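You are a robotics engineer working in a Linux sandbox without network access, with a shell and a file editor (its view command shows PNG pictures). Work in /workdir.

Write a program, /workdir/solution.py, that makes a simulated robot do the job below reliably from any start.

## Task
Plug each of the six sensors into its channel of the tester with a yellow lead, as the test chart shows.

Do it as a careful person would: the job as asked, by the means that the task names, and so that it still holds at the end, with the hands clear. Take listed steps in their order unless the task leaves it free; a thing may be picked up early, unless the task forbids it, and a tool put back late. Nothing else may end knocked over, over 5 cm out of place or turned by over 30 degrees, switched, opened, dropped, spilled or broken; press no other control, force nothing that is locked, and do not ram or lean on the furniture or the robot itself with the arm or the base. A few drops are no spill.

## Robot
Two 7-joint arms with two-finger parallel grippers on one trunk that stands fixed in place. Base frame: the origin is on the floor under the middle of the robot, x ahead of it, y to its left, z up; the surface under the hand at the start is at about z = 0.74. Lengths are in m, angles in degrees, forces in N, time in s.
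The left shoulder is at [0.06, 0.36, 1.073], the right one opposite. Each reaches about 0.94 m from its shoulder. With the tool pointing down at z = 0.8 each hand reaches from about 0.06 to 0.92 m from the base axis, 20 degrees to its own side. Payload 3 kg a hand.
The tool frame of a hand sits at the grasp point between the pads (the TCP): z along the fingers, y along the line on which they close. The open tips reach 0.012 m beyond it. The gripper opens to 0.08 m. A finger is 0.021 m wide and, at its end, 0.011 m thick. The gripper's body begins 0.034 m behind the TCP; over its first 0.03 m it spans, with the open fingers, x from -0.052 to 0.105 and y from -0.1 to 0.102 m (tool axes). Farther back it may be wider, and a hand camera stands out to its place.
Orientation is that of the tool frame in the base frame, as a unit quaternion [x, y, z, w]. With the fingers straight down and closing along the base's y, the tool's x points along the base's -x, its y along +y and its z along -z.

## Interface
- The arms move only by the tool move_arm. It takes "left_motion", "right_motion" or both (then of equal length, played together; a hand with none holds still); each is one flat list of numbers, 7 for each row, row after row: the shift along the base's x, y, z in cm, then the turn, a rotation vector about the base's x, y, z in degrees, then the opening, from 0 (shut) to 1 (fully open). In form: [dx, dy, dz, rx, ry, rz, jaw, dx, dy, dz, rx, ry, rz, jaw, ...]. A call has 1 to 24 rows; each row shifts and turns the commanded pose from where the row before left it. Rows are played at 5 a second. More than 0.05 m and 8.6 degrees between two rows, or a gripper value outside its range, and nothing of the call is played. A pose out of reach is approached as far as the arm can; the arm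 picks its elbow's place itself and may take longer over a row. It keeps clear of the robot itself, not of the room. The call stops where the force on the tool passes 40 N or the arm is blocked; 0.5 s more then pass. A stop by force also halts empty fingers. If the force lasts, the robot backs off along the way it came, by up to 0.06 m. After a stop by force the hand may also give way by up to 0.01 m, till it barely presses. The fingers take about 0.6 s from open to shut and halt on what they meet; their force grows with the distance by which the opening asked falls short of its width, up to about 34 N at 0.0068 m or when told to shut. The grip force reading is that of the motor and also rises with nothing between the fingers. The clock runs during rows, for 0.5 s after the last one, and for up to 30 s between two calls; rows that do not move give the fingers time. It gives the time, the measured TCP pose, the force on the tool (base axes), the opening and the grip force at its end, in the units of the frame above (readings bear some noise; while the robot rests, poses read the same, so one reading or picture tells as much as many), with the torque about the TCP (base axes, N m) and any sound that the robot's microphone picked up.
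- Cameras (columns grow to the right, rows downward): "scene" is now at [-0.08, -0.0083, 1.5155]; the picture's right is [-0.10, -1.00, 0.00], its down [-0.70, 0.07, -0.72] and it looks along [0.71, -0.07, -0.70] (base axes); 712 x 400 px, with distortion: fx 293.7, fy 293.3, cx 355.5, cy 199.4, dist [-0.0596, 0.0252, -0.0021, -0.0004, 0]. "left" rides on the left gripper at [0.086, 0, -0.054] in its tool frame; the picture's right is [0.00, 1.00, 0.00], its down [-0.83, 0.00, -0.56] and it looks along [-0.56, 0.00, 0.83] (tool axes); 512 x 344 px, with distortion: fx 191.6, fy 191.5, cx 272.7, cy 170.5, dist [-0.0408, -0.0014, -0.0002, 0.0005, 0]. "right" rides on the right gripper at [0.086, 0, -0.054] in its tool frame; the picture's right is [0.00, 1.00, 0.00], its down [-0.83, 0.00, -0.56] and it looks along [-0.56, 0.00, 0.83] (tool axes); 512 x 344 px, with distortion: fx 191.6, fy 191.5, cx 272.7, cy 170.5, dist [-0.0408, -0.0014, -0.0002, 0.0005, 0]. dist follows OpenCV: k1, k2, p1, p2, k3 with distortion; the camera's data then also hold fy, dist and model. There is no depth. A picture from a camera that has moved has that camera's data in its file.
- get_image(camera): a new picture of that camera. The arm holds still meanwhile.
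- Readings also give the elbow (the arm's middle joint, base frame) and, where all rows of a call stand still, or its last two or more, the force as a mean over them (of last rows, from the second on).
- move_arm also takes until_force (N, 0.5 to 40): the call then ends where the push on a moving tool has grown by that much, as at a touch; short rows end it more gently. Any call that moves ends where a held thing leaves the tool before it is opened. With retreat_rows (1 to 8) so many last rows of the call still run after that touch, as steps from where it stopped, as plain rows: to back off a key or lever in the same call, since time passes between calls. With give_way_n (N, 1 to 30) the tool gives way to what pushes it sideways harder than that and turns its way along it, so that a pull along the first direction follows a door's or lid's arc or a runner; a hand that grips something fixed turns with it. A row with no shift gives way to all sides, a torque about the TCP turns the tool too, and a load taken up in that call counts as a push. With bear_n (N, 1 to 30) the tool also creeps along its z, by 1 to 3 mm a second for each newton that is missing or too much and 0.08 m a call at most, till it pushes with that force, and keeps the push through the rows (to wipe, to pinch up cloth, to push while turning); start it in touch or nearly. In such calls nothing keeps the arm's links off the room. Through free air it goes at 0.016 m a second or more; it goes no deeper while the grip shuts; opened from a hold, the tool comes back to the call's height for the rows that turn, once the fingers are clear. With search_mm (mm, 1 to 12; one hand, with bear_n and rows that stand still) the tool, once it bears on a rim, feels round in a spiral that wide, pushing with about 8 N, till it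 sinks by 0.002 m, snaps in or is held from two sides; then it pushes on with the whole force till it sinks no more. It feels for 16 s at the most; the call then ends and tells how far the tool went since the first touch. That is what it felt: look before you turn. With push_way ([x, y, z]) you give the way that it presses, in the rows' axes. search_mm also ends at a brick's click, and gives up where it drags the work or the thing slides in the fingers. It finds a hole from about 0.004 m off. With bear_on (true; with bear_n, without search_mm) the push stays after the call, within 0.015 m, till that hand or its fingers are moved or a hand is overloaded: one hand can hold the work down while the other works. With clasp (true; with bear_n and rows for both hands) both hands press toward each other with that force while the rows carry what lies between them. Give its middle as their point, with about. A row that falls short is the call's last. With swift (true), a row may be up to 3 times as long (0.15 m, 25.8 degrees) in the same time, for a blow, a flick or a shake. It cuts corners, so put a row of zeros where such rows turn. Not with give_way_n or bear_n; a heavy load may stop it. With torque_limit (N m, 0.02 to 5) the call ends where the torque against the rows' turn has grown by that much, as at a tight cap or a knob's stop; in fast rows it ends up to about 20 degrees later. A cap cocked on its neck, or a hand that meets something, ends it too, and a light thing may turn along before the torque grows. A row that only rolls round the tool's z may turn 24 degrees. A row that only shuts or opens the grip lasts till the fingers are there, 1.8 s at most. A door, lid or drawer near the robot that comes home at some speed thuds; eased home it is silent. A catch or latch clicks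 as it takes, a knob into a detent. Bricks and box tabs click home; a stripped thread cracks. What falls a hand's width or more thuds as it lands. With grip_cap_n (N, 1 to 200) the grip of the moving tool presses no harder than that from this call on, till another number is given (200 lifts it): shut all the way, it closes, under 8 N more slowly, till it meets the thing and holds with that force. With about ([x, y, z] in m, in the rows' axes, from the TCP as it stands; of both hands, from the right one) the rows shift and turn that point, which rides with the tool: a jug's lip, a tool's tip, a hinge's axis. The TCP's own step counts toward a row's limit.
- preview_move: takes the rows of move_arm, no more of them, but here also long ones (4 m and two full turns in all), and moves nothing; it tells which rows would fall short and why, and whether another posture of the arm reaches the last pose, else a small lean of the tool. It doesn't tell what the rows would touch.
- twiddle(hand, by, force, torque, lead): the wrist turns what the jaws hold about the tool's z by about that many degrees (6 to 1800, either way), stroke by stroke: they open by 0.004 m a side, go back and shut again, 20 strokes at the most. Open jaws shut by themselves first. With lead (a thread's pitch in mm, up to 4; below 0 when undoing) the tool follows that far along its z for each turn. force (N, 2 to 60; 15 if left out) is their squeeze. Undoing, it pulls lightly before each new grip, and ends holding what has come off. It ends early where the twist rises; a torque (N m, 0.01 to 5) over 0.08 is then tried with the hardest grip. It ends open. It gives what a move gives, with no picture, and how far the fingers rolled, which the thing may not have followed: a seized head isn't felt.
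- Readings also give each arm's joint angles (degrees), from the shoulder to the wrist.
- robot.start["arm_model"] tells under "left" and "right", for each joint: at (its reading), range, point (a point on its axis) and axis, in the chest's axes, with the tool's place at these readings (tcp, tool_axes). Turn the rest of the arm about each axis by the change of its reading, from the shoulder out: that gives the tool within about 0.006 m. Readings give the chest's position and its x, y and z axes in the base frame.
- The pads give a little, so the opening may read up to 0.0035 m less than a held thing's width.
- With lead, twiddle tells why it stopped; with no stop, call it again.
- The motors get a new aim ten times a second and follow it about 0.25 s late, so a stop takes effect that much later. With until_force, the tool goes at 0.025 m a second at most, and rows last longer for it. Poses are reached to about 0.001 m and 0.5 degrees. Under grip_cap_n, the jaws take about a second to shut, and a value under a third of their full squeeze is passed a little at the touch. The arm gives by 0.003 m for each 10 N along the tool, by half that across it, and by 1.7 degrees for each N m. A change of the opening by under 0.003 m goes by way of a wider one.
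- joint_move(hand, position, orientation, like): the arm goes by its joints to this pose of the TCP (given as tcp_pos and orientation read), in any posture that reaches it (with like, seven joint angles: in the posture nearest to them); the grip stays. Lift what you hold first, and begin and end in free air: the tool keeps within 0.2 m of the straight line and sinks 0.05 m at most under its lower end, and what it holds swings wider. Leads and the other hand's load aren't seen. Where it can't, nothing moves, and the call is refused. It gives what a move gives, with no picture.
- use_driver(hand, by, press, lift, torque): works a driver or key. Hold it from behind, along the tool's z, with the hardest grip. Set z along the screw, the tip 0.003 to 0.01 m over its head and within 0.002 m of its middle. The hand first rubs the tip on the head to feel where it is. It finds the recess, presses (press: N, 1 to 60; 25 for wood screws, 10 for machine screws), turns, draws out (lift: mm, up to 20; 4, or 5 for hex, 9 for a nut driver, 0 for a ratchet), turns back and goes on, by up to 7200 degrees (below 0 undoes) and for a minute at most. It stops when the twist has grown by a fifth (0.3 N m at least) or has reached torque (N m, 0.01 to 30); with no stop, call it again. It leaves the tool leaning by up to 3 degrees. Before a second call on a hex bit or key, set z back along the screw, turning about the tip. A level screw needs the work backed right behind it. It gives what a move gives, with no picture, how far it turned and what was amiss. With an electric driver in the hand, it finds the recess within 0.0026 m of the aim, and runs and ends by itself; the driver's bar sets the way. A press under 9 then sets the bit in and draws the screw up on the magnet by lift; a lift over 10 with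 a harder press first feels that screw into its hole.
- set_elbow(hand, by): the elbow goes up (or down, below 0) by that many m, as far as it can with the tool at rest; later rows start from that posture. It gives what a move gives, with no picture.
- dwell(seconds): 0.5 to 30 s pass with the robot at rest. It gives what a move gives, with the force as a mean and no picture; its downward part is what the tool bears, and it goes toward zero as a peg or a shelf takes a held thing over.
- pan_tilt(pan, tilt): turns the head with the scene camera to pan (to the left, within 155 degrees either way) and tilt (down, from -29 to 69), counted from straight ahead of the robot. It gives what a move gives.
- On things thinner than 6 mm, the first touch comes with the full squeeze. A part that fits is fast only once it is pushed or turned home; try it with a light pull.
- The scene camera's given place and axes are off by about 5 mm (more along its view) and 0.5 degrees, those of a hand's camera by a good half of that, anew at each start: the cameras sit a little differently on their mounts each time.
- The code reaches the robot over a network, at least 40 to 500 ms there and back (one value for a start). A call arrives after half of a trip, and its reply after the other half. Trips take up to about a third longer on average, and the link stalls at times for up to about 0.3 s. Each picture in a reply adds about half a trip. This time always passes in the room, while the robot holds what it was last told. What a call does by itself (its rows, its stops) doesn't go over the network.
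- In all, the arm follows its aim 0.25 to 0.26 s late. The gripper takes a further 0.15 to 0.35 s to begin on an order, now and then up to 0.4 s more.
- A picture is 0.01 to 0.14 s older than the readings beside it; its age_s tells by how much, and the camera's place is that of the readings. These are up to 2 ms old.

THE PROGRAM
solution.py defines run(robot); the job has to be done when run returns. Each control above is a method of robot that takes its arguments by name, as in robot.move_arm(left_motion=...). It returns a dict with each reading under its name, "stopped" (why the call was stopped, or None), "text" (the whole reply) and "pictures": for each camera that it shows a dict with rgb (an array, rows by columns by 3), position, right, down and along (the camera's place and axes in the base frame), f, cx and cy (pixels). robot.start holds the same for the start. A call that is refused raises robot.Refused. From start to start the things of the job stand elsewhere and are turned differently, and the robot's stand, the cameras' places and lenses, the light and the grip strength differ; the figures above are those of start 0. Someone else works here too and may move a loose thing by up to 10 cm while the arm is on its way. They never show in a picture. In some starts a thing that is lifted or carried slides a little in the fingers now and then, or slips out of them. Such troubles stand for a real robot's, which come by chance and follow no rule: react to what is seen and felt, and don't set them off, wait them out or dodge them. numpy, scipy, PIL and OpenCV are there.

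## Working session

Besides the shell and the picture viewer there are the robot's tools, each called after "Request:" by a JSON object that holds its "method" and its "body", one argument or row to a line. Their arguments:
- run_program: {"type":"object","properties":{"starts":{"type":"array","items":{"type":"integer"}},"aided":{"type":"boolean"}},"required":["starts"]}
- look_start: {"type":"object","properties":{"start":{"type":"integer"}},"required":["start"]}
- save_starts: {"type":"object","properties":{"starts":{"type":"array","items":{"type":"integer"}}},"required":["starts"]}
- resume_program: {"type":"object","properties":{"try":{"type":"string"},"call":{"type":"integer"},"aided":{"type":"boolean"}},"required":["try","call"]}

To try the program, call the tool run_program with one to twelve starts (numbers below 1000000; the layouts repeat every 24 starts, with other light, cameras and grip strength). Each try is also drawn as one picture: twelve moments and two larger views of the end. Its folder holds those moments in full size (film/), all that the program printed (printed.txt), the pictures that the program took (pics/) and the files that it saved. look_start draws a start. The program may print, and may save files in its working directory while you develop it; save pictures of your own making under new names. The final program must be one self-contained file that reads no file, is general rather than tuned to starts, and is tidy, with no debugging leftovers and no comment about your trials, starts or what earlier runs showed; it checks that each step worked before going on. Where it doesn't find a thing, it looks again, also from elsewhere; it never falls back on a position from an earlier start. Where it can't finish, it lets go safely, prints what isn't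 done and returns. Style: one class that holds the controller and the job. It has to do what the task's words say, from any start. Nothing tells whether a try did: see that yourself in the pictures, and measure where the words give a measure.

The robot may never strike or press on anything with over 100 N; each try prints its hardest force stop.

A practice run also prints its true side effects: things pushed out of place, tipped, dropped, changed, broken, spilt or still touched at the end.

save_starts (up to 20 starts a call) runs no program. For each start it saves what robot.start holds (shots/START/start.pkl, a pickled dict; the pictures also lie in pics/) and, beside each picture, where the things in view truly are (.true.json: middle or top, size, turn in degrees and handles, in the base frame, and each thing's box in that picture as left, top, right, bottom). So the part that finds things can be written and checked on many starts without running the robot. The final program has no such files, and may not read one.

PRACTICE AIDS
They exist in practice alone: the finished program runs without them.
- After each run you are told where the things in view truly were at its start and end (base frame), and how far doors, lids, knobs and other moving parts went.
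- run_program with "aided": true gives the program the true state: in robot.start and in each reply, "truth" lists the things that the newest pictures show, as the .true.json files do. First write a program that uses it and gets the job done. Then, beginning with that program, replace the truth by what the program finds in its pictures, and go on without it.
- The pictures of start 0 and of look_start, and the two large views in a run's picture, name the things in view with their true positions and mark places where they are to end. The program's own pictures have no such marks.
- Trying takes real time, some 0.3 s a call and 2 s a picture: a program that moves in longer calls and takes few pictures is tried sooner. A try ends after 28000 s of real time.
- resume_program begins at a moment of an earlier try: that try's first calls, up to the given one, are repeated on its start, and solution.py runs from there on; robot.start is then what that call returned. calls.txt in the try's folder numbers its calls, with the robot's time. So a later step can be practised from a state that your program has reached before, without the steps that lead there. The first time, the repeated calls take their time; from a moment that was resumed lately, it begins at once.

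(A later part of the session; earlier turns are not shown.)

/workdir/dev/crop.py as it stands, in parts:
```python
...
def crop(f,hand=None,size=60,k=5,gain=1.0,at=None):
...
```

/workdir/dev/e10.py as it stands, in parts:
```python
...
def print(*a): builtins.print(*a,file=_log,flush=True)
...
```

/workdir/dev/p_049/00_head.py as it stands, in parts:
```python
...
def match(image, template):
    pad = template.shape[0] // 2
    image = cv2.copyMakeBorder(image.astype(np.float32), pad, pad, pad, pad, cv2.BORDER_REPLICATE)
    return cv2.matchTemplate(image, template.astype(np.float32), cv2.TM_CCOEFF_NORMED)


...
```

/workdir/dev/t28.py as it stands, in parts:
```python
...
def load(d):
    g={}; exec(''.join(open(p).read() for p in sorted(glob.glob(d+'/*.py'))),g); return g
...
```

Request:
{"method": "run_program", "body": {
  "starts": [3530,3541,3542,3543,3544,3545,3546,3547,3548,3549,3550,3551],
  "aided": true
}}

```text
start 3530: the program ran to its end; ended at 908 s after 405 calls; force stops 0; side effects: none; picture: runs/051_start3530/film.png
truly, at the start (base frame, m): test lead middle [0.569, 0.279, 0.743]; test plug middle [0.564, 0.159, 0.747], turned 105.0 degrees; test plug middle [0.611, 0.167, 0.747], turned 85.0 degrees; test lead middle [0.757, 0.339, 0.744]; test plug middle [0.69, 0.238, 0.747], turned 78.0 degrees; test plug middle [0.736, 0.223, 0.747], turned 68.0 degrees; test lead middle [0.781, 0.317, 0.744]; test plug middle [0.811, 0.198, 0.747], turned 9.0 degrees; test plug middle [0.855, 0.227, 0.747], turned 41.0 degrees; test lead middle [0.646, -0.394, 0.743]; test plug middle [0.592, -0.287, 0.747], turned -67.0 degrees; test plug middle [0.638, -0.274, 0.747], turned -90.0 degrees; test lead middle [0.72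, -0.363, 0.743]; test plug middle [0.697, -0.241, 0.747], turned -62.0 degrees; test plug middle [0.746, -0.252, 0.747], turned -109.0 degrees; test lead middle [0.801, -0.381, 0.743]
truly, at the end (base frame, m): test lead middle [0.719, 0.04, 0.816]; test plug middle [0.65, 0.09, 0.817], turned -90.0 degrees; test plug middle [0.78, -0.006, 0.817], turned -91.0 degrees; test lead middle [0.698, 0.044, 0.841]; test plug middle [0.65, 0.043, 0.817], turned -90.0 degrees; test plug middle [0.78, 0.09, 0.817], turned -90.0 degrees; test lead middle [0.701, 0.026, 0.833]; test plug middle [0.65, -0.054, 0.817], turned -90.0 degrees; test plug middle [0.78, 0.041, 0.817], turned -2.0 degrees; test lead middle [0.718, -0.099, 0.812]; test plug middle [0.65, -0.15, 0.817], turned 90.0 degrees; test plug middle [0.78, -0.054, 0.817], turned 92.0 degrees; test lead middle [0.716, -0.042, 0.812]; test plug middle [0.65, -0.006, 0.817], turned 90.0 degrees; test plug middle [0.78, -0.102, 0.817], turned 90.0 degrees; test lead middle [0.719, -0.103, 0.813]
242 !! FAULT 1 low4:-5:5 right
488 !! FAULT 3 top6 left
497 !! setback a plug doesn't go in
841 !! FAULT 5 top4:6:0 left
All six sensors are connected.

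start 3541: the program ran to its end; ended at 972 s after 410 calls; force stops 0; side effects: none; picture: runs/051_start3541/film.png
truly, at the start (base frame, m): test lead middle [0.594, 0.295, 0.743]; test plug middle [0.589, 0.175, 0.747], turned 105.0 degrees; test plug middle [0.636, 0.183, 0.747], turned 85.0 degrees; test lead middle [0.677, 0.32, 0.743]; test plug middle [0.705, 0.203, 0.747], turned 122.0 degrees; test plug middle [0.749, 0.224, 0.747], turned 101.0 degrees; test lead middle [0.781, 0.295, 0.743]; test plug middle [0.798, 0.176, 0.747], turned 116.0 degrees; test plug middle [0.843, 0.192, 0.747], turned 95.0 degrees; test lead middle [0.582, -0.343, 0.743]; test plug middle [0.598, -0.225, 0.747], turned -103.0 degrees; test plug middle [0.643, -0.241, 0.747], turned -122.0 degrees; test lead middle [0.755, -0.375, 0.743]; test plug middle [0.719, -0.261, 0.747], turned -78.0 degrees; test plug middle [0.767, -0.256, 0.747], turned -97.0 degrees; test lead middle [0.892, -0.333, 0.743]
truly, at the end (base frame, m): test lead middle [0.697, 0.027, 0.82]; test plug middle [0.65, 0.09, 0.817], turned -90.0 degrees; test plug middle [0.78, -0.006, 0.817], turned -92.0 degrees; test lead middle [0.69, 0.033, 0.834]; test plug middle [0.65, -0.054, 0.817], turned -90.0 degrees; test plug middle [0.78, 0.042, 0.817], turned -1.0 degrees; test lead middle [0.71, 0.031, 0.834]; test plug middle [0.65, 0.042, 0.817], turned -90.0 degrees; test plug middle [0.78, 0.09, 0.817], turned -92.0 degrees; test lead middle [0.719, -0.099, 0.812]; test plug middle [0.65, -0.15, 0.817], turned 90.0 degrees; test plug middle [0.78, -0.054, 0.817], turned 91.0 degrees; test lead middle [0.72, -0.04, 0.815]; test plug middle [0.65, -0.006, 0.817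], turned 91.0 degrees; test plug middle [0.78, -0.102, 0.817], turned 91.0 degrees; test lead middle [0.729, -0.067, 0.895]
260 !! FAULT 1 low4:3:-6 right
521 !! FAULT 3 top6 left
531 !! setback a plug doesn't go in
907 !! FAULT 5 top4:-5:0 left
All six sensors are connected.

start 3542: the program ran to its end; ended at 1057 s after 486 calls; force stops 0; side effects: none; picture: runs/051_start3542/film.png
truly, at the start (base frame, m): test lead middle [0.571, 0.329, 0.743]; test plug middle [0.572, 0.209, 0.747], turned 108.0 degrees; test plug middle [0.619, 0.219, 0.747], turned 88.0 degrees; test lead middle [0.699, 0.331, 0.743]; test plug middle [0.674, 0.214, 0.747], turned 96.0 degrees; test plug middle [0.722, 0.214, 0.747], turned 76.0 degrees; test lead middle [0.859, 0.313, 0.743]; test plug middle [0.878, 0.195, 0.747], turned 117.0 degrees; test plug middle [0.923, 0.212, 0.747], turned 96.0 degrees; test lead middle [0.603, -0.408, 0.743]; test plug middle [0.585, -0.29, 0.747], turned -85.0 degrees; test plug middle [0.633, -0.292, 0.747], turned 87.0 degrees; test lead middle [0.686, -0.328, 0.743]; test plug middle [0.62, -0.224, 0.747], turned 135.0 degrees; test plug middle [0.668, -0.22, 0.747], turned -88.0 degrees; test lead middle [0.81, -0.396, 0.743]
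truly, at the end (base frame, m): test lead middle [0.717, 0.038, 0.813]; test plug middle [0.65, 0.09, 0.817], turned -91.0 degrees; test plug middle [0.78, -0.006, 0.817], turned -91.0 degrees; test lead middle [0.72, -0.023, 0.816]; test plug middle [0.65, -0.054, 0.817], turned -90.0 degrees; test plug middle [0.78, 0.042, 0.817], turned -91.0 degrees; test lead middle [0.729, 0.002, 0.885]; test plug middle [0.78, 0.09, 0.817], turned -90.0 degrees; test plug middle [0.65, 0.042, 0.817], turned -90.0 degrees; test lead middle [0.7, -0.073, 0.837]; test plug middle [0.651, -0.006, 0.818], turned 90.0 degrees; test plug middle [0.78, -0.102, 0.817], turned 1.0 degrees; test lead middle [0.708, -0.098, 0.823]; test plug middle [0.651, -0.15, 0.817], turned 91.0 degrees; test plug middle [0.78, -0.054, 0.817], turned 90.0 degrees; test lead middle [0.701, -0.1, 0.844]
117 !! FAULT 0 low4:6:0 left
355 !! FAULT 2 top4:14:0 right
365 !! setback a plug doesn't go in
436 !! setback the hanging plug leans, and not away from the hand
737 !! FAULT 4 low4:14:0 left
774 !! setback a plug doesn't go in
All six sensors are connected.

start 3543: the program ran to its end; ended at 2131 s after 943 calls; force stops 0; side effects: none; picture: runs/051_start3543/film.png
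truly, at the start (base frame, m): test lead middle [0.624, 0.298, 0.743]; test plug middle [0.6, 0.18, 0.747], turned 96.0 degrees; test plug middle [0.648, 0.18, 0.747], turned 76.0 degrees; test lead middle [0.731, 0.345, 0.743]; test plug middle [0.687, 0.234, 0.747], turned 78.0 degrees; test plug middle [0.734, 0.225, 0.747], turned 69.0 degrees; test lead middle [0.805, 0.347, 0.743]; test plug middle [0.794, 0.231, 0.747], turned 109.0 degrees; test plug middle [0.841, 0.231, 0.747], turned -73.0 degrees; test lead middle [0.625, -0.353, 0.743]; test plug middle [0.605, -0.236, 0.747], turned -86.0 degrees; test plug middle [0.653, -0.237, 0.747], turned -105.0 degrees; test lead middle [0.748, -0.393, 0.743]; test plug middle [0.712, -0.279, 0.747], turned -78.0 degrees; test plug middle [0.76, -0.274, 0.747], turned -97.0 degrees; test lead middle [0.883, -0.379, 0.743]
truly, at the end (base frame, m): test lead middle [0.736, 0.072, 0.832]; test plug middle [0.651, 0.09, 0.818], turned -91.0 degrees; test plug middle [0.78, -0.006, 0.817], turned -2.0 degrees; test lead middle [0.72, -0.021, 0.815]; test plug middle [0.65, -0.054, 0.817], turned -90.0 degrees; test plug middle [0.78, 0.041, 0.817], turned -90.0 degrees; test lead middle [0.687, 0.114, 0.864]; test plug middle [0.78, 0.09, 0.817], turned 179.0 degrees; test plug middle [0.65, 0.042, 0.817], turned 0.0 degrees; test lead middle [0.719, -0.099, 0.812]; test plug middle [0.65, -0.15, 0.817], turned 90.0 degrees; test plug middle [0.78, -0.054, 0.817], turned 91.0 degrees; test lead middle [0.717, -0.04, 0.815]; test plug middle [0.65, -0.006, 0.817], turned 90.0 degrees; test plug middle [0.78, -0.102, 0.817], turned 91.0 degrees; test lead middle [0.718, -0.103, 0.814]
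228 !! FAULT 1 top4:14:0 left
238 !! setback a plug doesn't go in
297 !! setback the hanging plug leans, and not away from the hand
594 !! FAULT 3 low4:14:0 right
632 !! setback a plug doesn't go in
950 !! FAULT 5 top4:3:6 left
1062 !! setback a plug doesn't go in
1121 !! setback the hanging plug leans, and not away from the hand
1159 !! setback the hanging plug wasn't caught
1307 !! setback a plug doesn't go in
1365 !! setback the hanging plug leans, and not away from the hand
1515 !! setback a plug doesn't go in
1592 !! setback the hanging plug wasn't caught
1693 !! setback the hanging plug leans, and not away from the hand
1730 !! setback the hanging plug wasn't caught
1966 !! setback a plug doesn't go in
All six sensors are connected.

start 3544: the program ran to its end; ended at 869 s after 420 calls; force stops 0; side effects: none; picture: runs/051_start3544/film.png
truly, at the start (base frame, m): test lead middle [0.617, 0.298, 0.743]; test plug middle [0.612, 0.178, 0.747], turned 105.0 degrees; test plug middle [0.659, 0.186, 0.747], turned 85.0 degrees; test lead middle [0.753, 0.305, 0.743]; test plug middle [0.717, 0.191, 0.747], turned 90.0 degrees; test plug middle [0.765, 0.186, 0.747], turned 70.0 degrees; test lead middle [0.852, 0.334, 0.743]; test plug middle [0.801, 0.225, 0.747], turned 83.0 degrees; test plug middle [0.848, 0.214, 0.747], turned 63.0 degrees; test lead middle [0.653, -0.353, 0.743]; test plug middle [0.618, -0.238, 0.747], turned -79.0 degrees; test plug middle [0.666, -0.234, 0.747], turned -98.0 degrees; test lead middle [0.743, -0.349, 0.743]; test plug middle [0.709, -0.234, 0.747], turned -79.0 degrees; test plug middle [0.757, -0.231, 0.747], turned -98.0 degrees; test lead middle [0.895, -0.393, 0.743]
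truly, at the end (base frame, m): test lead middle [0.703, 0.025, 0.824]; test plug middle [0.65, 0.09, 0.817], turned -90.0 degrees; test plug middle [0.78, -0.006, 0.817], turned -90.0 degrees; test lead middle [0.716, -0.024, 0.82]; test plug middle [0.65, -0.054, 0.817], turned -90.0 degrees; test plug middle [0.78, 0.042, 0.817], turned -92.0 degrees; test lead middle [0.732, 0.005, 0.892]; test plug middle [0.78, 0.09, 0.817], turned -91.0 degrees; test plug middle [0.651, 0.042, 0.817], turned -90.0 degrees; test lead middle [0.719, -0.098, 0.812]; test plug middle [0.65, -0.15, 0.817], turned 90.0 degrees; test plug middle [0.78, -0.054, 0.817], turned 91.0 degrees; test lead middle [0.718, -0.039, 0.816]; test plug middle [0.65, -0.006, 0.817], turned 90.0 degrees; test plug middle [0.78, -0.102, 0.817], turned 91.0 degrees; test lead middle [0.727, -0.064, 0.89]
219 !! FAULT 1 low4:14:0 right
256 !! setback a plug doesn't go in
577 !! FAULT 3 top4:3:6 left
806 !! FAULT 5 low4:3:-6 right
All six sensors are connected.

start 3545: the program ran to its end; ended at 1131 s after 482 calls; force stops 0; side effects: none; picture: runs/051_start3545/film.png
truly, at the start (base frame, m): test lead middle [0.658, 0.354, 0.743]; test plug middle [0.618, 0.242, 0.747], turned 88.0 degrees; test plug middle [0.665, 0.235, 0.747], turned 68.0 degrees; test lead middle [0.771, 0.337, 0.743]; test plug middle [0.711, 0.233, 0.747], turned 78.0 degrees; test plug middle [0.757, 0.218, 0.747], turned 57.0 degrees; test lead middle [0.862, 0.32, 0.743]; test plug middle [0.814, 0.21, 0.747], turned 84.0 degrees; test plug middle [0.861, 0.2, 0.747], turned 63.0 degrees; test lead middle [0.628, -0.393, 0.743]; test plug middle [0.605, -0.276, 0.747], turned -84.0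 degrees; test plug middle [0.653, -0.277, 0.747], turned -103.0 degrees; test lead middle [0.762, -0.386, 0.744]; test plug middle [0.709, -0.279, 0.747], turned 42.0 degrees; test plug middle [0.756, -0.266, 0.747], turned -76.0 degrees; test lead middle [0.797, -0.348, 0.743]
truly, at the end (base frame, m): test lead middle [0.704, 0.027, 0.822]; test plug middle [0.65, 0.09, 0.817], turned -90.0 degrees; test plug middle [0.78, -0.006, 0.817], turned -90.0 degrees; test lead middle [0.716, -0.025, 0.817]; test plug middle [0.65, -0.054, 0.817], turned -90.0 degrees; test plug middle [0.78, 0.041, 0.818], turned -91.0 degrees; test lead middle [0.731, 0.037, 0.894]; test plug middle [0.651, 0.043, 0.818], turned -90.0 degrees; test plug middle [0.779, 0.089, 0.818], turned 0.0 degrees; test lead middle [0.719, -0.097, 0.812]; test plug middle [0.65, -0.15, 0.817], turned 90.0 degrees; test plug middle [0.78, -0.053, 0.818], turned 92.0 degrees; test lead middle [0.718, -0.102, 0.814]; test plug middle [0.65, -0.102, 0.817], turned 90.0 degrees; test plug middle [0.78, -0.15, 0.817], turned 90.0 degrees; test lead middle [0.718, -0.038, 0.814]
252 !! FAULT 1 top4:6:0 left
507 !! FAULT 3 low4:6:0 right
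551 !! setback a plug doesn't go in
903 !! FAULT 5 top4:14:0 left
914 !! setback a plug doesn't go in
983 !! setback the hanging plug leans, and not away from the hand
All six sensors are connected.

start 3546: the program ran to its end; ended at 1213 s after 504 calls; force stops 0; side effects: none; picture: runs/051_start3546/film.png
truly, at the start (base frame, m): test lead middle [0.608, 0.319, 0.743]; test plug middle [0.612, 0.199, 0.747], turned 110.0 degrees; test plug middle [0.658, 0.21, 0.747], turned 89.0 degrees; test lead middle [0.721, 0.271, 0.743]; test plug middle [0.711, 0.151, 0.747], turned 103.0 degrees; test plug middle [0.759, 0.157, 0.747], turned 83.0 degrees; test lead middle [0.783, 0.343, 0.743]; test plug middle [0.774, 0.224, 0.747], turned 103.0 degrees; test plug middle [0.821, 0.23, 0.747], turned 83.0 degrees; test lead middle [0.619, -0.375, 0.743]; test plug middle [0.58, -0.262, 0.747], turned -58.0 degrees; test plug middle [0.626, -0.256, 0.747], turned -150.0 degrees; test lead middle [0.669, -0.355, 0.745]; test plug middle [0.67, -0.234, 0.747], turned -157.0 degrees; test plug middle [0.717, -0.246, 0.747], turned 178.0 degrees; test lead middle [0.806, -0.37, 0.743]
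truly, at the end (base frame, m): test lead middle [0.722, 0.061, 0.812]; test plug middle [0.65, 0.09, 0.817], turned 0.0 degrees; test plug middle [0.779, -0.006, 0.817], turned -90.0 degrees; test lead middle [0.718, -0.023, 0.819]; test plug middle [0.649, -0.054, 0.818], turned -89.0 degrees; test plug middle [0.78, 0.042, 0.817], turned -91.0 degrees; test lead middle [0.705, 0.043, 0.824]; test plug middle [0.649, 0.042, 0.818], turned -90.0 degrees; test plug middle [0.78, 0.089, 0.818], turned -91.0 degrees; test lead middle [0.721, -0.036, 0.815]; test plug middle [0.651, -0.006, 0.818], turned 90.0 degrees; test plug middle [0.78, -0.101, 0.817], turned 90.0 degrees; test lead middle [0.719, -0.099, 0.812]; test plug middle [0.65, -0.15, 0.818], turned 91.0 degrees; test plug middle [0.78, -0.054, 0.817], turned 90.0 degrees; test lead middle [0.719, -0.104, 0.814]
254 !! FAULT 1 top6 left
259 !! setback a plug slipped out of the left hand
307 !! setback the hanging plug leans, and not away from the hand
556 !! setback a plug doesn't go in
907 !! FAULT 3 top4:-5:0 left
1149 !! FAULT 5 low4:-5:5 right
All six sensors are connected.

start 3547: the program ran to its end; ended at 946 s after 412 calls; force stops 0; side effects: none; picture: runs/051_start3547/film.png
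truly, at the start (base frame, m): test lead middle [0.623, 0.333, 0.743]; test plug middle [0.587, 0.219, 0.747], turned 90.0 degrees; test plug middle [0.635, 0.214, 0.747], turned 70.0 degrees; test lead middle [0.736, 0.327, 0.743]; test plug middle [0.7, 0.213, 0.747], turned 90.0 degrees; test plug middle [0.747, 0.208, 0.747], turned 70.0 degrees; test lead middle [0.817, 0.323, 0.743]; test plug middle [0.815, 0.204, 0.747], turned 107.0 degrees; test plug middle [0.862, 0.213, 0.747], turned 86.0 degrees; test lead middle [0.612, -0.356, 0.743]; test plug middle [0.609, -0.237, 0.747], turned -94.0 degrees; test plug middle [0.656, -0.245, 0.747], turned -113.0 degrees; test lead middle [0.713, -0.349, 0.743]; test plug middle [0.711, -0.23, 0.747], turned -94.0 degrees; test plug middle [0.758, -0.239, 0.747], turned -113.0 degrees; test lead middle [0.873, -0.384, 0.743]
truly, at the end (base frame, m): test lead middle [0.724, 0.057, 0.815]; test plug middle [0.651, 0.09, 0.818], turned -91.0 degrees; test plug middle [0.78, -0.006, 0.817], turned -91.0 degrees; test lead middle [0.719, -0.021, 0.82]; test plug middle [0.65, -0.054, 0.817], turned -90.0 degrees; test plug middle [0.78, 0.042, 0.817], turned -91.0 degrees; test lead middle [0.706, 0.042, 0.824]; test plug middle [0.65, 0.042, 0.817], turned -89.0 degrees; test plug middle [0.78, 0.089, 0.818], turned -90.0 degrees; test lead middle [0.718, -0.098, 0.812]; test plug middle [0.65, -0.15, 0.817], turned 90.0 degrees; test plug middle [0.78, -0.054, 0.817], turned 91.0 degrees; test lead middle [0.718, -0.037, 0.816]; test plug middle [0.65, -0.006, 0.817], turned 90.0 degrees; test plug middle [0.78, -0.102, 0.817], turned 90.0 degrees; test lead middle [0.719, -0.102, 0.813]
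251 !! FAULT 1 top6 left
256 !! setback a plug slipped out of the left hand
305 !! setback the hanging plug leans, and not away from the hand
634 !! FAULT 3 top4:-5:0 left
878 !! FAULT 5 low4:-5:5 right
All six sensors are connected.

start 3548: the program ran to its end; ended at 1046 s after 415 calls; force stops 0; side effects: none; picture: runs/051_start3548/film.png
truly, at the start (base frame, m): test lead middle [0.654, 0.316, 0.743]; test plug middle [0.593, 0.214, 0.747], turned 77.0 degrees; test plug middle [0.638, 0.198, 0.747], turned 56.0 degrees; test lead middle [0.735, 0.273, 0.743]; test plug middle [0.721, 0.154, 0.747], turned 101.0 degrees; test plug middle [0.768, 0.158, 0.747], turned 81.0 degrees; test lead middle [0.849, 0.329, 0.743]; test plug middle [0.839, 0.21, 0.747], turned 103.0 degrees; test plug middle [0.886, 0.215, 0.747], turned 83.0 degrees; test lead middle [0.582, -0.351, 0.743]; test plug middle [0.567, -0.233, 0.747], turned -89.0 degrees; test plug middle [0.615, -0.237, 0.747], turned -108.0 degrees; test lead middle [0.754, -0.395, 0.743]; test plug middle [0.71, -0.278, 0.747], turned 121.0 degrees; test plug middle [0.757, -0.282, 0.747], turned -81.0 degrees; test lead middle [0.822, -0.359, 0.743]
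truly, at the end (base frame, m): test lead middle [0.718, 0.038, 0.813]; test plug middle [0.65, 0.09, 0.817], turned -90.0 degrees; test plug middle [0.78, -0.006, 0.817], turned -90.0 degrees; test lead middle [0.718, -0.027, 0.818]; test plug middle [0.65, -0.054, 0.817], turned -90.0 degrees; test plug middle [0.78, 0.042, 0.817], turned -90.0 degrees; test lead middle [0.718, 0.043, 0.814]; test plug middle [0.65, 0.042, 0.817], turned -90.0 degrees; test plug middle [0.78, 0.09, 0.817], turned -90.0 degrees; test lead middle [0.724, -0.119, 0.816]; test plug middle [0.651, -0.15, 0.818], turned 90.0 degrees; test plug middle [0.78, -0.055, 0.817], turned 91.0 degrees; test lead middle [0.719, -0.039, 0.819]; test plug middle [0.65, -0.006, 0.817], turned 90.0 degrees; test plug middle [0.78, -0.102, 0.817], turned 92.0 degrees; test lead middle [0.716, -0.108, 0.815]
139 !! FAULT 0 top6 right
144 !! setback a plug slipped out of the right hand
202 !! setback the hanging plug leans, and not away from the hand
567 !! FAULT 2 top4:6:0 right
837 !! FAULT 4 low4:6:0 left
All six sensors are connected.

start 3549: the program ran to its end; ended at 1015 s after 427 calls; force stops 0; side effects: none; picture: runs/051_start3549/film.png
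truly, at the start (base frame, m): test lead middle [0.642, 0.283, 0.743]; test plug middle [0.587, 0.177, 0.747], turned 81.0 degrees; test plug middle [0.633, 0.164, 0.747], turned 60.0 degrees; test lead middle [0.772, 0.313, 0.743]; test plug middle [0.717, 0.206, 0.747], turned 80.0 degrees; test plug middle [0.763, 0.193, 0.747], turned 63.0 degrees; test lead middle [0.857, 0.288, 0.743]; test plug middle [0.87, 0.169, 0.747], turned 113.0 degrees; test plug middle [0.915, 0.183, 0.747], turned 95.0 degrees; test lead middle [0.539, -0.312, 0.741]; test plug middle [0.584, -0.201, 0.747], turned -72.0 degrees; test plug middle [0.624, -0.228, 0.747], turned -40.0 degrees; test lead middle [0.746, -0.352, 0.744]; test plug middle [0.681, -0.25, 0.747], turned -9.0 degrees; test plug middle [0.728, -0.234, 0.747], turned 88.0 degrees; test lead middle [0.747, -0.372, 0.745]
truly, at the end (base frame, m): test lead middle [0.704, 0.03, 0.822]; test plug middle [0.65, 0.09, 0.817], turned -91.0 degrees; test plug middle [0.779, -0.007, 0.818], turned -91.0 degrees; test lead middle [0.719, -0.021, 0.818]; test plug middle [0.65, -0.054, 0.817], turned -90.0 degrees; test plug middle [0.78, 0.043, 0.817], turned -89.0 degrees; test lead middle [0.732, 0.005, 0.892]; test plug middle [0.78, 0.09, 0.817], turned -92.0 degrees; test plug middle [0.65, 0.042, 0.817], turned -90.0 degrees; test lead middle [0.719, -0.095, 0.811]; test plug middle [0.651, -0.15, 0.818], turned 92.0 degrees; test plug middle [0.78, -0.053, 0.818], turned 91.0 degrees; test lead middle [0.732, -0.062, 0.884]; test plug middle [0.779, -0.151, 0.818], turned 91.0 degrees; test plug middle [0.65, -0.102, 0.817], turned 91.0 degrees; test lead middle [0.718, -0.036, 0.814]
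271 !! FAULT 1 low4:14:0 right
311 !! setback a plug doesn't go in
684 !! FAULT 3 top4:3:6 left
947 !! FAULT 5 low4:3:-6 right
All six sensors are connected.

start 3550: the program ran to its end; ended at 958 s after 421 calls; force stops 0; side effects: none; picture: runs/051_start3550/film.png
truly, at the start (base frame, m): test lead middle [0.544, 0.321, 0.742]; test plug middle [0.58, 0.207, 0.747], turned 118.0 degrees; test plug middle [0.622, 0.23, 0.747], turned 31.0 degrees; test lead middle [0.654, 0.28, 0.743]; test plug middle [0.679, 0.163, 0.747], turned 121.0 degrees; test plug middle [0.723, 0.182, 0.747], turned 98.0 degrees; test lead middle [0.76, 0.322, 0.743]; test plug middle [0.791, 0.206, 0.747], turned 123.0 degrees; test plug middle [0.834, 0.228, 0.747], turned 102.0 degrees; test lead middle [0.611, -0.352, 0.744]; test plug middle [0.598, -0.23, 0.747], turned 16.0 degrees; test plug middle [0.646, -0.241, 0.747], turned -131.0 degrees; test lead middle [0.672, -0.386, 0.744]; test plug middle [0.706, -0.281, 0.747], turned -121.0 degrees; test plug middle [0.753, -0.288, 0.747], turned 84.0 degrees; test lead middle [0.85, -0.369, 0.743]
truly, at the end (base frame, m): test lead middle [0.715, 0.034, 0.812]; test plug middle [0.65, 0.09, 0.817], turned -91.0 degrees; test plug middle [0.78, -0.006, 0.817], turned -90.0 degrees; test lead middle [0.719, -0.024, 0.816]; test plug middle [0.65, -0.054, 0.817], turned -90.0 degrees; test plug middle [0.78, 0.042, 0.817], turned -90.0 degrees; test lead middle [0.715, 0.046, 0.816]; test plug middle [0.65, 0.042, 0.817], turned -90.0 degrees; test plug middle [0.78, 0.09, 0.817], turned -91.0 degrees; test lead middle [0.715, -0.093, 0.812]; test plug middle [0.65, -0.15, 0.817], turned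 89.0 degrees; test plug middle [0.78, -0.054, 0.817], turned 90.0 degrees; test lead middle [0.73, -0.063, 0.876]; test plug middle [0.649, -0.102, 0.817], turned -90.0 degrees; test plug middle [0.78, -0.15, 0.817], turned -90.0 degrees; test lead middle [0.719, -0.038, 0.814]
246 !! FAULT 1 low4:14:0 right
286 !! setback a plug doesn't go in
629 !! FAULT 3 top4:3:6 left
892 !! FAULT 5 low4:3:-6 right
All six sensors are connected.

start 3551: the program ran to its end; ended at 1072 s after 491 calls; force stops 0; side effects: none; picture: runs/051_start3551/film.png
truly, at the start (base frame, m): test lead middle [0.617, 0.368, 0.744]; test plug middle [0.632, 0.25, 0.747], turned 64.0 degrees; test plug middle [0.676, 0.265, 0.747], turned 112.0 degrees; test lead middle [0.675, 0.312, 0.743]; test plug middle [0.674, 0.193, 0.747], turned 144.0 degrees; test plug middle [0.721, 0.201, 0.747], turned 78.0 degrees; test lead middle [0.863, 0.325, 0.743]; test plug middle [0.797, 0.225, 0.747], turned 75.0 degrees; test plug middle [0.842, 0.207, 0.747], turned 54.0 degrees; test lead middle [0.679, -0.382, 0.744]; test plug middle [0.606, -0.289, 0.747], turned -166.0 degrees; test plug middle [0.646, -0.268, 0.747], turned -155.0 degrees; test lead middle [0.743, -0.415, 0.744]; test plug middle [0.718, -0.299, 0.747], turned -84.0 degrees; test plug middle [0.766, -0.297, 0.747], turned -172.0 degrees; test lead middle [0.839, -0.406, 0.743]
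truly, at the end (base frame, m): test lead middle [0.718, 0.079, 0.824]; test plug middle [0.78, 0.091, 0.818], turned -90.0 degrees; test plug middle [0.651, 0.042, 0.817], turned 0.0 degrees; test lead middle [0.718, 0.035, 0.813]; test plug middle [0.651, 0.09, 0.818], turned -90.0 degrees; test plug middle [0.78, -0.007, 0.817], turned -91.0 degrees; test lead middle [0.708, -0.013, 0.873]; test plug middle [0.65, -0.054, 0.817], turned -90.0 degrees; test plug middle [0.78, 0.041, 0.818], turned -91.0 degrees; test lead middle [0.712, -0.089, 0.812]; test plug middle [0.65, -0.15, 0.817], turned 90.0 degrees; test plug middle [0.78, -0.054, 0.817], turned 92.0 degrees; test lead middle [0.732, -0.063, 0.879]; test plug middle [0.65, -0.102, 0.817], turned -89.0 degrees; test plug middle [0.78, -0.15, 0.817], turned -89.0 degrees; test lead middle [0.717, -0.04, 0.812]
274 !! FAULT 1 top4:6:0 left
522 !! FAULT 3 low4:6:0 right
562 !! setback a plug doesn't go in
902 !! FAULT 5 top4:14:0 left
912 !! setback a plug doesn't go in
All six sensors are connected.
```

```bash
cd /workdir; cp -r dev/p dev/p_051; grep "insert\| over \|!!\|HELD" runs/051_start3546/log.txt | cut -c1-130 | awk '$1>420 && $1<830'; echo; grep "insert\| over \|!!\|HELD\|hanging0" runs/051_start3543/log.txt | cut -c1-130 | awk '$1>940'
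```

```text
 424.9 over True [ 0.5  0.4 -0.1]
 434.1 insert right 6 0 0 [-5.4  1.3 -7.4]
 442.1 over True [-0.5 -0.2 -0.4]
 461.6 insert right 6 1 0 [-40.4  -3.9 -65.1]
 472.2 over True [-0.1 -0.9  0.2]
 491.3 insert right 6 2 0 [-36.3 -13.3 -65.4]
 503.4 over True [-0.3  0.8  0.2]
 524.9 insert right 6 3 0 [-40.   -5.  -66.1]
 536.0 over True [ 0.3  0.6 -0.2]
 549.5 insert right 6 4 0 [-40.3   7.1 -65.1]
 556.1 !! setback a plug doesn't go in
 641.8 HELD right true-mine [0.3 0.5 0.7] tilt 15 yaw 36.0
 660.0 HELD left true-mine [-0.5  0.4 -3.6] tilt 2 yaw -90.0
 663.0 over True [0.4 0.1 0. ]
 671.0 insert left 2 0 1 [-0.6  1.  -6.9]
 685.7 HELD right true-mine [ 0.3  0.3 -0.5] tilt 20 yaw 0.0
 698.5 over True [-0.6  0.6  0.1]
 703.0 insert right 6 0 1 [  0.    0.7 -10.2]
 773.7 HELD left true-mine [ 0.4 -0.3  0.2] tilt 1 yaw 75.0
 791.0 HELD right true-mine [ 0.3 -1.5 -2.9] tilt 6 yaw 90.0
 796.2 over True [-0.2  1.   1.7]
 801.6 insert right 4 0 1 [ 1.2  3.  -7.3]
 816.5 HELD left true-mine [ 0.2 -0.1 -0.3] tilt 4 yaw 90.0
 826.0 over True [ 0.  -0.3 -0.2]

 950.2 !! FAULT 5 top4:3:6 left
 954.8 HELD left true-mine [-0.7  7.3 -0.9] tilt 1 yaw -91.0
 957.9 over True [-0.8 -0.2 -0.1]
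 966.2 insert left 0 0 0 [-0.5 -3.9 -6.2]
 974.0 over True [ 0.   0.1 -0.9]
 985.0 insert left 0 1 0 [-0.6  1.4 -6. ]
 993.1 over True [-0.4 -0.3  0.4]
1012.4 insert left 0 2 0 [-0.7  3.3 -6.6]
1021.2 over True [0.1 0.5 0.6]
1036.0 insert left 0 3 0 [-1.   1.2 -8.3]
1044.0 over True [ 0.1  0.4 -0.8]
1058.1 insert left 0 4 0 [ 0.   3.1 -9.2]
1062.5 !! setback a plug doesn't go in
1121.2 hanging0 [ 0.6773 -0.2357  0.9581] [ 0.3363 -0.4812 -0.8095] 0.8796063918534458 [ 0.6576 -0.1795  1.3153 89.838   0.0809 -0
1121.2 !! setback the hanging plug leans, and not away from the hand
1145.8 hanging0 [ 0.7041 -0.2284  0.9546] [ 0.5719 -0.0104 -0.8202] 0.9002623021825971 [ 0.6559 -0.2102  1.3147 34.551  -0.0681  0
1159.4 !! setback the hanging plug wasn't caught
1182.4 hanging0 [ 0.6962 -0.2271  0.9536] [ 0.5118 -0.2584 -0.8193] 0.8752299636276919 [ 0.6556 -0.1892  1.3146 59.4897  0.0995  0
1192.3 HELD left true-mine [ 0.6 -0.5 -0.8] tilt 32 yaw 11.0
1221.8 HELD left true-mine [ 0.1 -0.1 -1.2] tilt 3 yaw -91.0
1226.7 over True [ 0.7 -0.4  0.5]
1236.4 insert left 0 0 0 [-0.7  3.7 -5.5]
1243.8 over True [ 0.5 -0.1 -0.2]
1251.7 insert left 0 1 0 [-0.5  0.3 -6.4]
1260.9 over True [ 0.3 -0.7 -0.1]
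1271.6 insert left 0 2 0 [-1.2  0.3 -6.6]
1279.2 over True [-0.3  0.4 -0.3]
1286.7 insert left 0 3 0 [-0.4 -0.6 -7.3]
1294.3 over True [ 0.3 -0.  -0.3]
1302.7 insert left 0 4 0 [ 0.  -0.  -6.6]
1307.3 !! setback a plug doesn't go in
1365.0 hanging0 [ 0.687  -0.2269  0.9802] [ 0.2794  0.4462 -0.8502] 0.9411478561183279 [ 0.6567 -0.1801  1.3158 84.4857 -0.3239  0
1365.0 !! setback the hanging plug leans, and not away from the hand
1390.0 hanging0 [ 0.6422 -0.2632  0.9802] [ 0.5437  0.0111 -0.8392] 0.9151002960746533 [  0.6564  -0.2073   1.3155 142.2963   0.03
1399.0 HELD left true-mine [-2.4  0.6  0.3] tilt 31 yaw 68.0
1430.7 HELD left true-mine [0.1 1.9 1.7] tilt 1 yaw -1.0
1434.6 over True [ 0.3 -0.1 -0.4]
1444.5 insert left 0 0 0 [-1.4  0.5 -8. ]
1452.0 over True [ 0.5  0.  -0.7]
1459.6 insert left 0 1 0 [-0.8  0.9 -8.2]
1467.6 over True [ 0.3  0.7 -0.4]
1475.1 insert left 0 2 0 [-0.8  0.6 -8.1]
1483.5 over True [ 0.3 -0.6 -0.1]
1493.3 insert left 0 3 0 [-0.6  0.  -8.4]
1502.3 over True [-0.4  0.5 -0.6]
1510.7 insert left 0 4 0 [-0.3  0.6 -8.4]
1515.2 !! setback a plug doesn't go in
1583.7 hanging0 [ 0.6339 -0.2741  0.9868] [ 0.5876  0.356  -0.7266] 0.9352010126780137 [  0.6567  -0.2343   1.3148 167.3704   0.08
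1591.7 !! setback the hanging plug wasn't caught
1692.6 hanging0 [ 0.6927 -0.2138  0.9959] [-0.3592  0.5677 -0.7407] 0.7080768045993282 [ 0.6616 -0.1798  1.3094 90.4862  0.0007 -0
1692.6 !! setback the hanging plug leans, and not away from the hand
1721.8 hanging0 [ 0.6193 -0.3049  0.9958] [ 0.6688 -0.0382 -0.7425] 0.9028457698267396 [  0.6598  -0.2881   1.3102 213.1024   0.14
1730.1 !! setback the hanging plug wasn't caught
1753.8 hanging0 [ 0.6285 -0.2912  0.9957] [ 0.6247  0.2263 -0.7474] 0.9270480612800935 [  0.6608  -0.26     1.3103 188.0242   0.10
1765.8 HELD left true-mine [-0.8  1.  -4.7] tilt 21 yaw -125.0
1799.9 HELD left true-mine [-0.5  3.2 -3.8] tilt 6 yaw 179.0
1803.8 over True [ 0.  -0.6  0.1]
1809.5 insert left 0 0 0 [-0.5 -2.5 -3.6]
1818.5 over True [-0.9 -1.6  0.4]
1828.6 insert left 0 1 0 [-2.4 -4.1 -4.1]
1836.7 over True [ 0.  -0.7  0.3]
1845.2 insert left 0 2 0 [-0.1  2.3 -4.3]
1852.6 over True [0.4 0.7 0.1]
1862.6 insert left 0 3 1 [-0.3  0.1 -8. ]
1878.0 HELD right true-mine [-3.7 -0.4 -3.7] tilt 11 yaw -90.0
1886.9 over True [ 0.1 -0.5 -0. ]
1893.3 insert right 7 0 0 [-4.5  0.  -6.3]
1900.7 over True [-0.7 -0.3  0.5]
1913.6 insert right 7 1 0 [-15.1  -4.3 -27.2]
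1923.0 over True [-0.3  0.  -0.4]
1932.3 insert right 7 2 0 [-15.    5.6 -27. ]
1941.8 over True [ 0.3 -0.3 -0.6]
1948.0 insert right 7 3 0 [ 0.8  0.3 -8. ]
1956.9 over True [-0.9  0.1 -0.2]
1961.2 insert right 7 4 0 [-15.    1.5 -27.4]
1966.1 !! setback a plug doesn't go in
2050.4 hanging0 [0.692  0.2104 1.012 ] [-0.3285 -0.0867 -0.9405] 0.8792405011024857 [ 0.6602  0.1814  1.3103 90.081  -0.081  -0.08
2059.2 HELD right true-mine [ 0.1 -0.7  1. ] tilt 20 yaw 21.0
2076.0 HELD left true-mine [-0.1  2.  -1. ] tilt 1 yaw 179.0
2078.9 over True [-0.3  0.1  0.1]
2082.2 insert left 0 0 1 [-1.1  0.4 -9.1]
2096.7 HELD right true-mine [-0.1 -0.2  0.9] tilt 20 yaw 0.0
2107.2 over True [ 0.4 -0.2 -0.8]
2110.7 insert right 7 0 1 [ -0.4   1.3 -10.3]
```

```bash
cd /workdir; for s in 3542 3545 3551 3548; do echo == $s; grep "insert\| over \|!!\|HELD" runs/051_start$s/log.txt | cut -c1-130 | awk '/FAULT.*low4:6:0/{f=1;n=0} f{print; n++} n>13{f=0}' | grep -v "HELD"; done; cat runs/051_start*/log.txt | grep " over " | awk '{print $0}' | python3 -c "
import sys,re,numpy as np
v=np.array([list(map(float,re.search(r'\[(.*)\]',l)[1].split())) for l in sys.stdin])
d=np.linalg.norm(v,axis=1); print(len(d),np.histogram(d,[0,1,1.5,2,3,4,6,10,100])[0])"
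```

```text
== 3542
 117.1 !! FAULT 0 low4:6:0 left
 126.8 over True [0.1 0.3 0.4]
 130.7 insert right 3 0 1 [ 0.4 -0.7 -8.1]
 155.2 over True [ 1.8 -0.8 -0.9]
 163.2 insert left 11 0 1 [ 0.2 -0.3 -4.9]
 243.8 over True [-0.7 -0.4  0.5]
 247.5 insert left 2 0 1 [ 0.4 -0.8 -8.7]
 272.1 over True [-0.9  0.4 -0. ]
 275.8 insert right 6 0 1 [ 0.5 -0.1 -9.3]
== 3545
 507.4 !! FAULT 3 low4:6:0 right
 517.2 over True [-0.3 -0.2  0.6]
 523.8 insert left 1 0 1 [-0.5 -0.4 -8.1]
 548.9 over True [-13.4   0.1  -1. ]
 550.9 !! setback a plug doesn't go in
 663.3 over True [ 0.2  0.3 -0.2]
 667.4 insert left 1 0 1 [-0.5 -1.2 -8.5]
 693.1 over True [-0.3 -0.6  0.4]
 697.1 insert right 9 0 1 [-0.3  0.5 -9. ]
== 3551
 521.8 !! FAULT 3 low4:6:0 right
 530.8 over True [-0.3 -0.   0.9]
 537.1 insert left 1 0 1 [-1.3 -2.5 -5.9]
 560.4 over True [-12.5  -0.   -0.2]
 562.1 !! setback a plug doesn't go in
 665.1 over True [-0.4 -0.3  0.1]
 668.8 insert left 1 0 1 [-1.1 -0.  -9.1]
 694.0 over True [ 0.5 -0.   0.6]
 697.8 insert right 9 0 1 [-0.1  0.1 -8.2]
== 3548
 837.2 !! FAULT 4 low4:6:0 left
 847.5 over True [ 0.3  0.  -0.1]
 851.4 insert right 5 0 1 [ 0.7  0.1 -9.2]
 880.9 over True [ 1.1 -0.   0.1]
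 884.0 insert left 10 0 1 [ 2.2 -1.2 -5. ]
 987.6 over True [0.  0.3 0.8]
 991.4 insert left 0 0 1 [ 1.1  0.2 -7.2]
1018.3 over True [ 0.  -0.2  0.2]
1022.4 insert right 7 0 1 [  0.4   0.3 -10.1]
194 [159  12   6   3   0   1   3  10]
```

```bash
cd /workdir; grep -n "pic \|insert left 0\|>>" runs/051_start3543/log.txt | awk '$2>1425 && $2<1470 || ($1 ~ /:14[2-6][0-9]\./)' | cut -c1-260; python3 - <<'EOF'
import pickle,re
from PIL import Image
L=open('runs/051_start3543/log.txt').read().split('\n')
ids=[]
for l in L:
    m=re.match(r'\s*([\d.]+)\s+pic (\d+) left',l)
    if m and any(abs(float(m[1])-t)<0.2 for t in (954.8,1221.8,1430.7,2076.0)): ids.append(int(m[2]))
print(ids)
ims=[Image.fromarray(pickle.load(open('runs/051_start3543/p%03d.pkl'%i,'rb'))[0]['rgb']).crop((170,130,390,344)).resize((550,535)) for i in ids]
o=Image.new('RGB',(1100,1070))
for k,i in enumerate(ims): o.paste(i,(k%2*550,k//2*535))
o.save('v/nosnap.png')
EOF
```

```text
782:1430.7   pic 114 left [([0.625, 0.049, 0.904], -90.0, 8), ([0.781, 0.09, 0.868], -1.0, 1)]
787:1442.7   >> the left tool went since the first touch: [-0.001, 0.0007, -0.0033] | stopped in row 3 (left hand): it sank and bears again, or is held from two sides; the commanded pose is now the measured one
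788:1444.5 insert left 0 0 0 [-1.4  0.5 -8. ]
795:1457.8   >> the left tool went since the first touch: [-0.0005, 0.0002, -0.0032] | stopped in row 3 (left hand): it sank and bears again, or is held from two sides; the commanded pose is now the measured one
796:1459.6 insert left 0 1 0 [-0.8  0.9 -8.2]
[87, 103, 114, 151]
```

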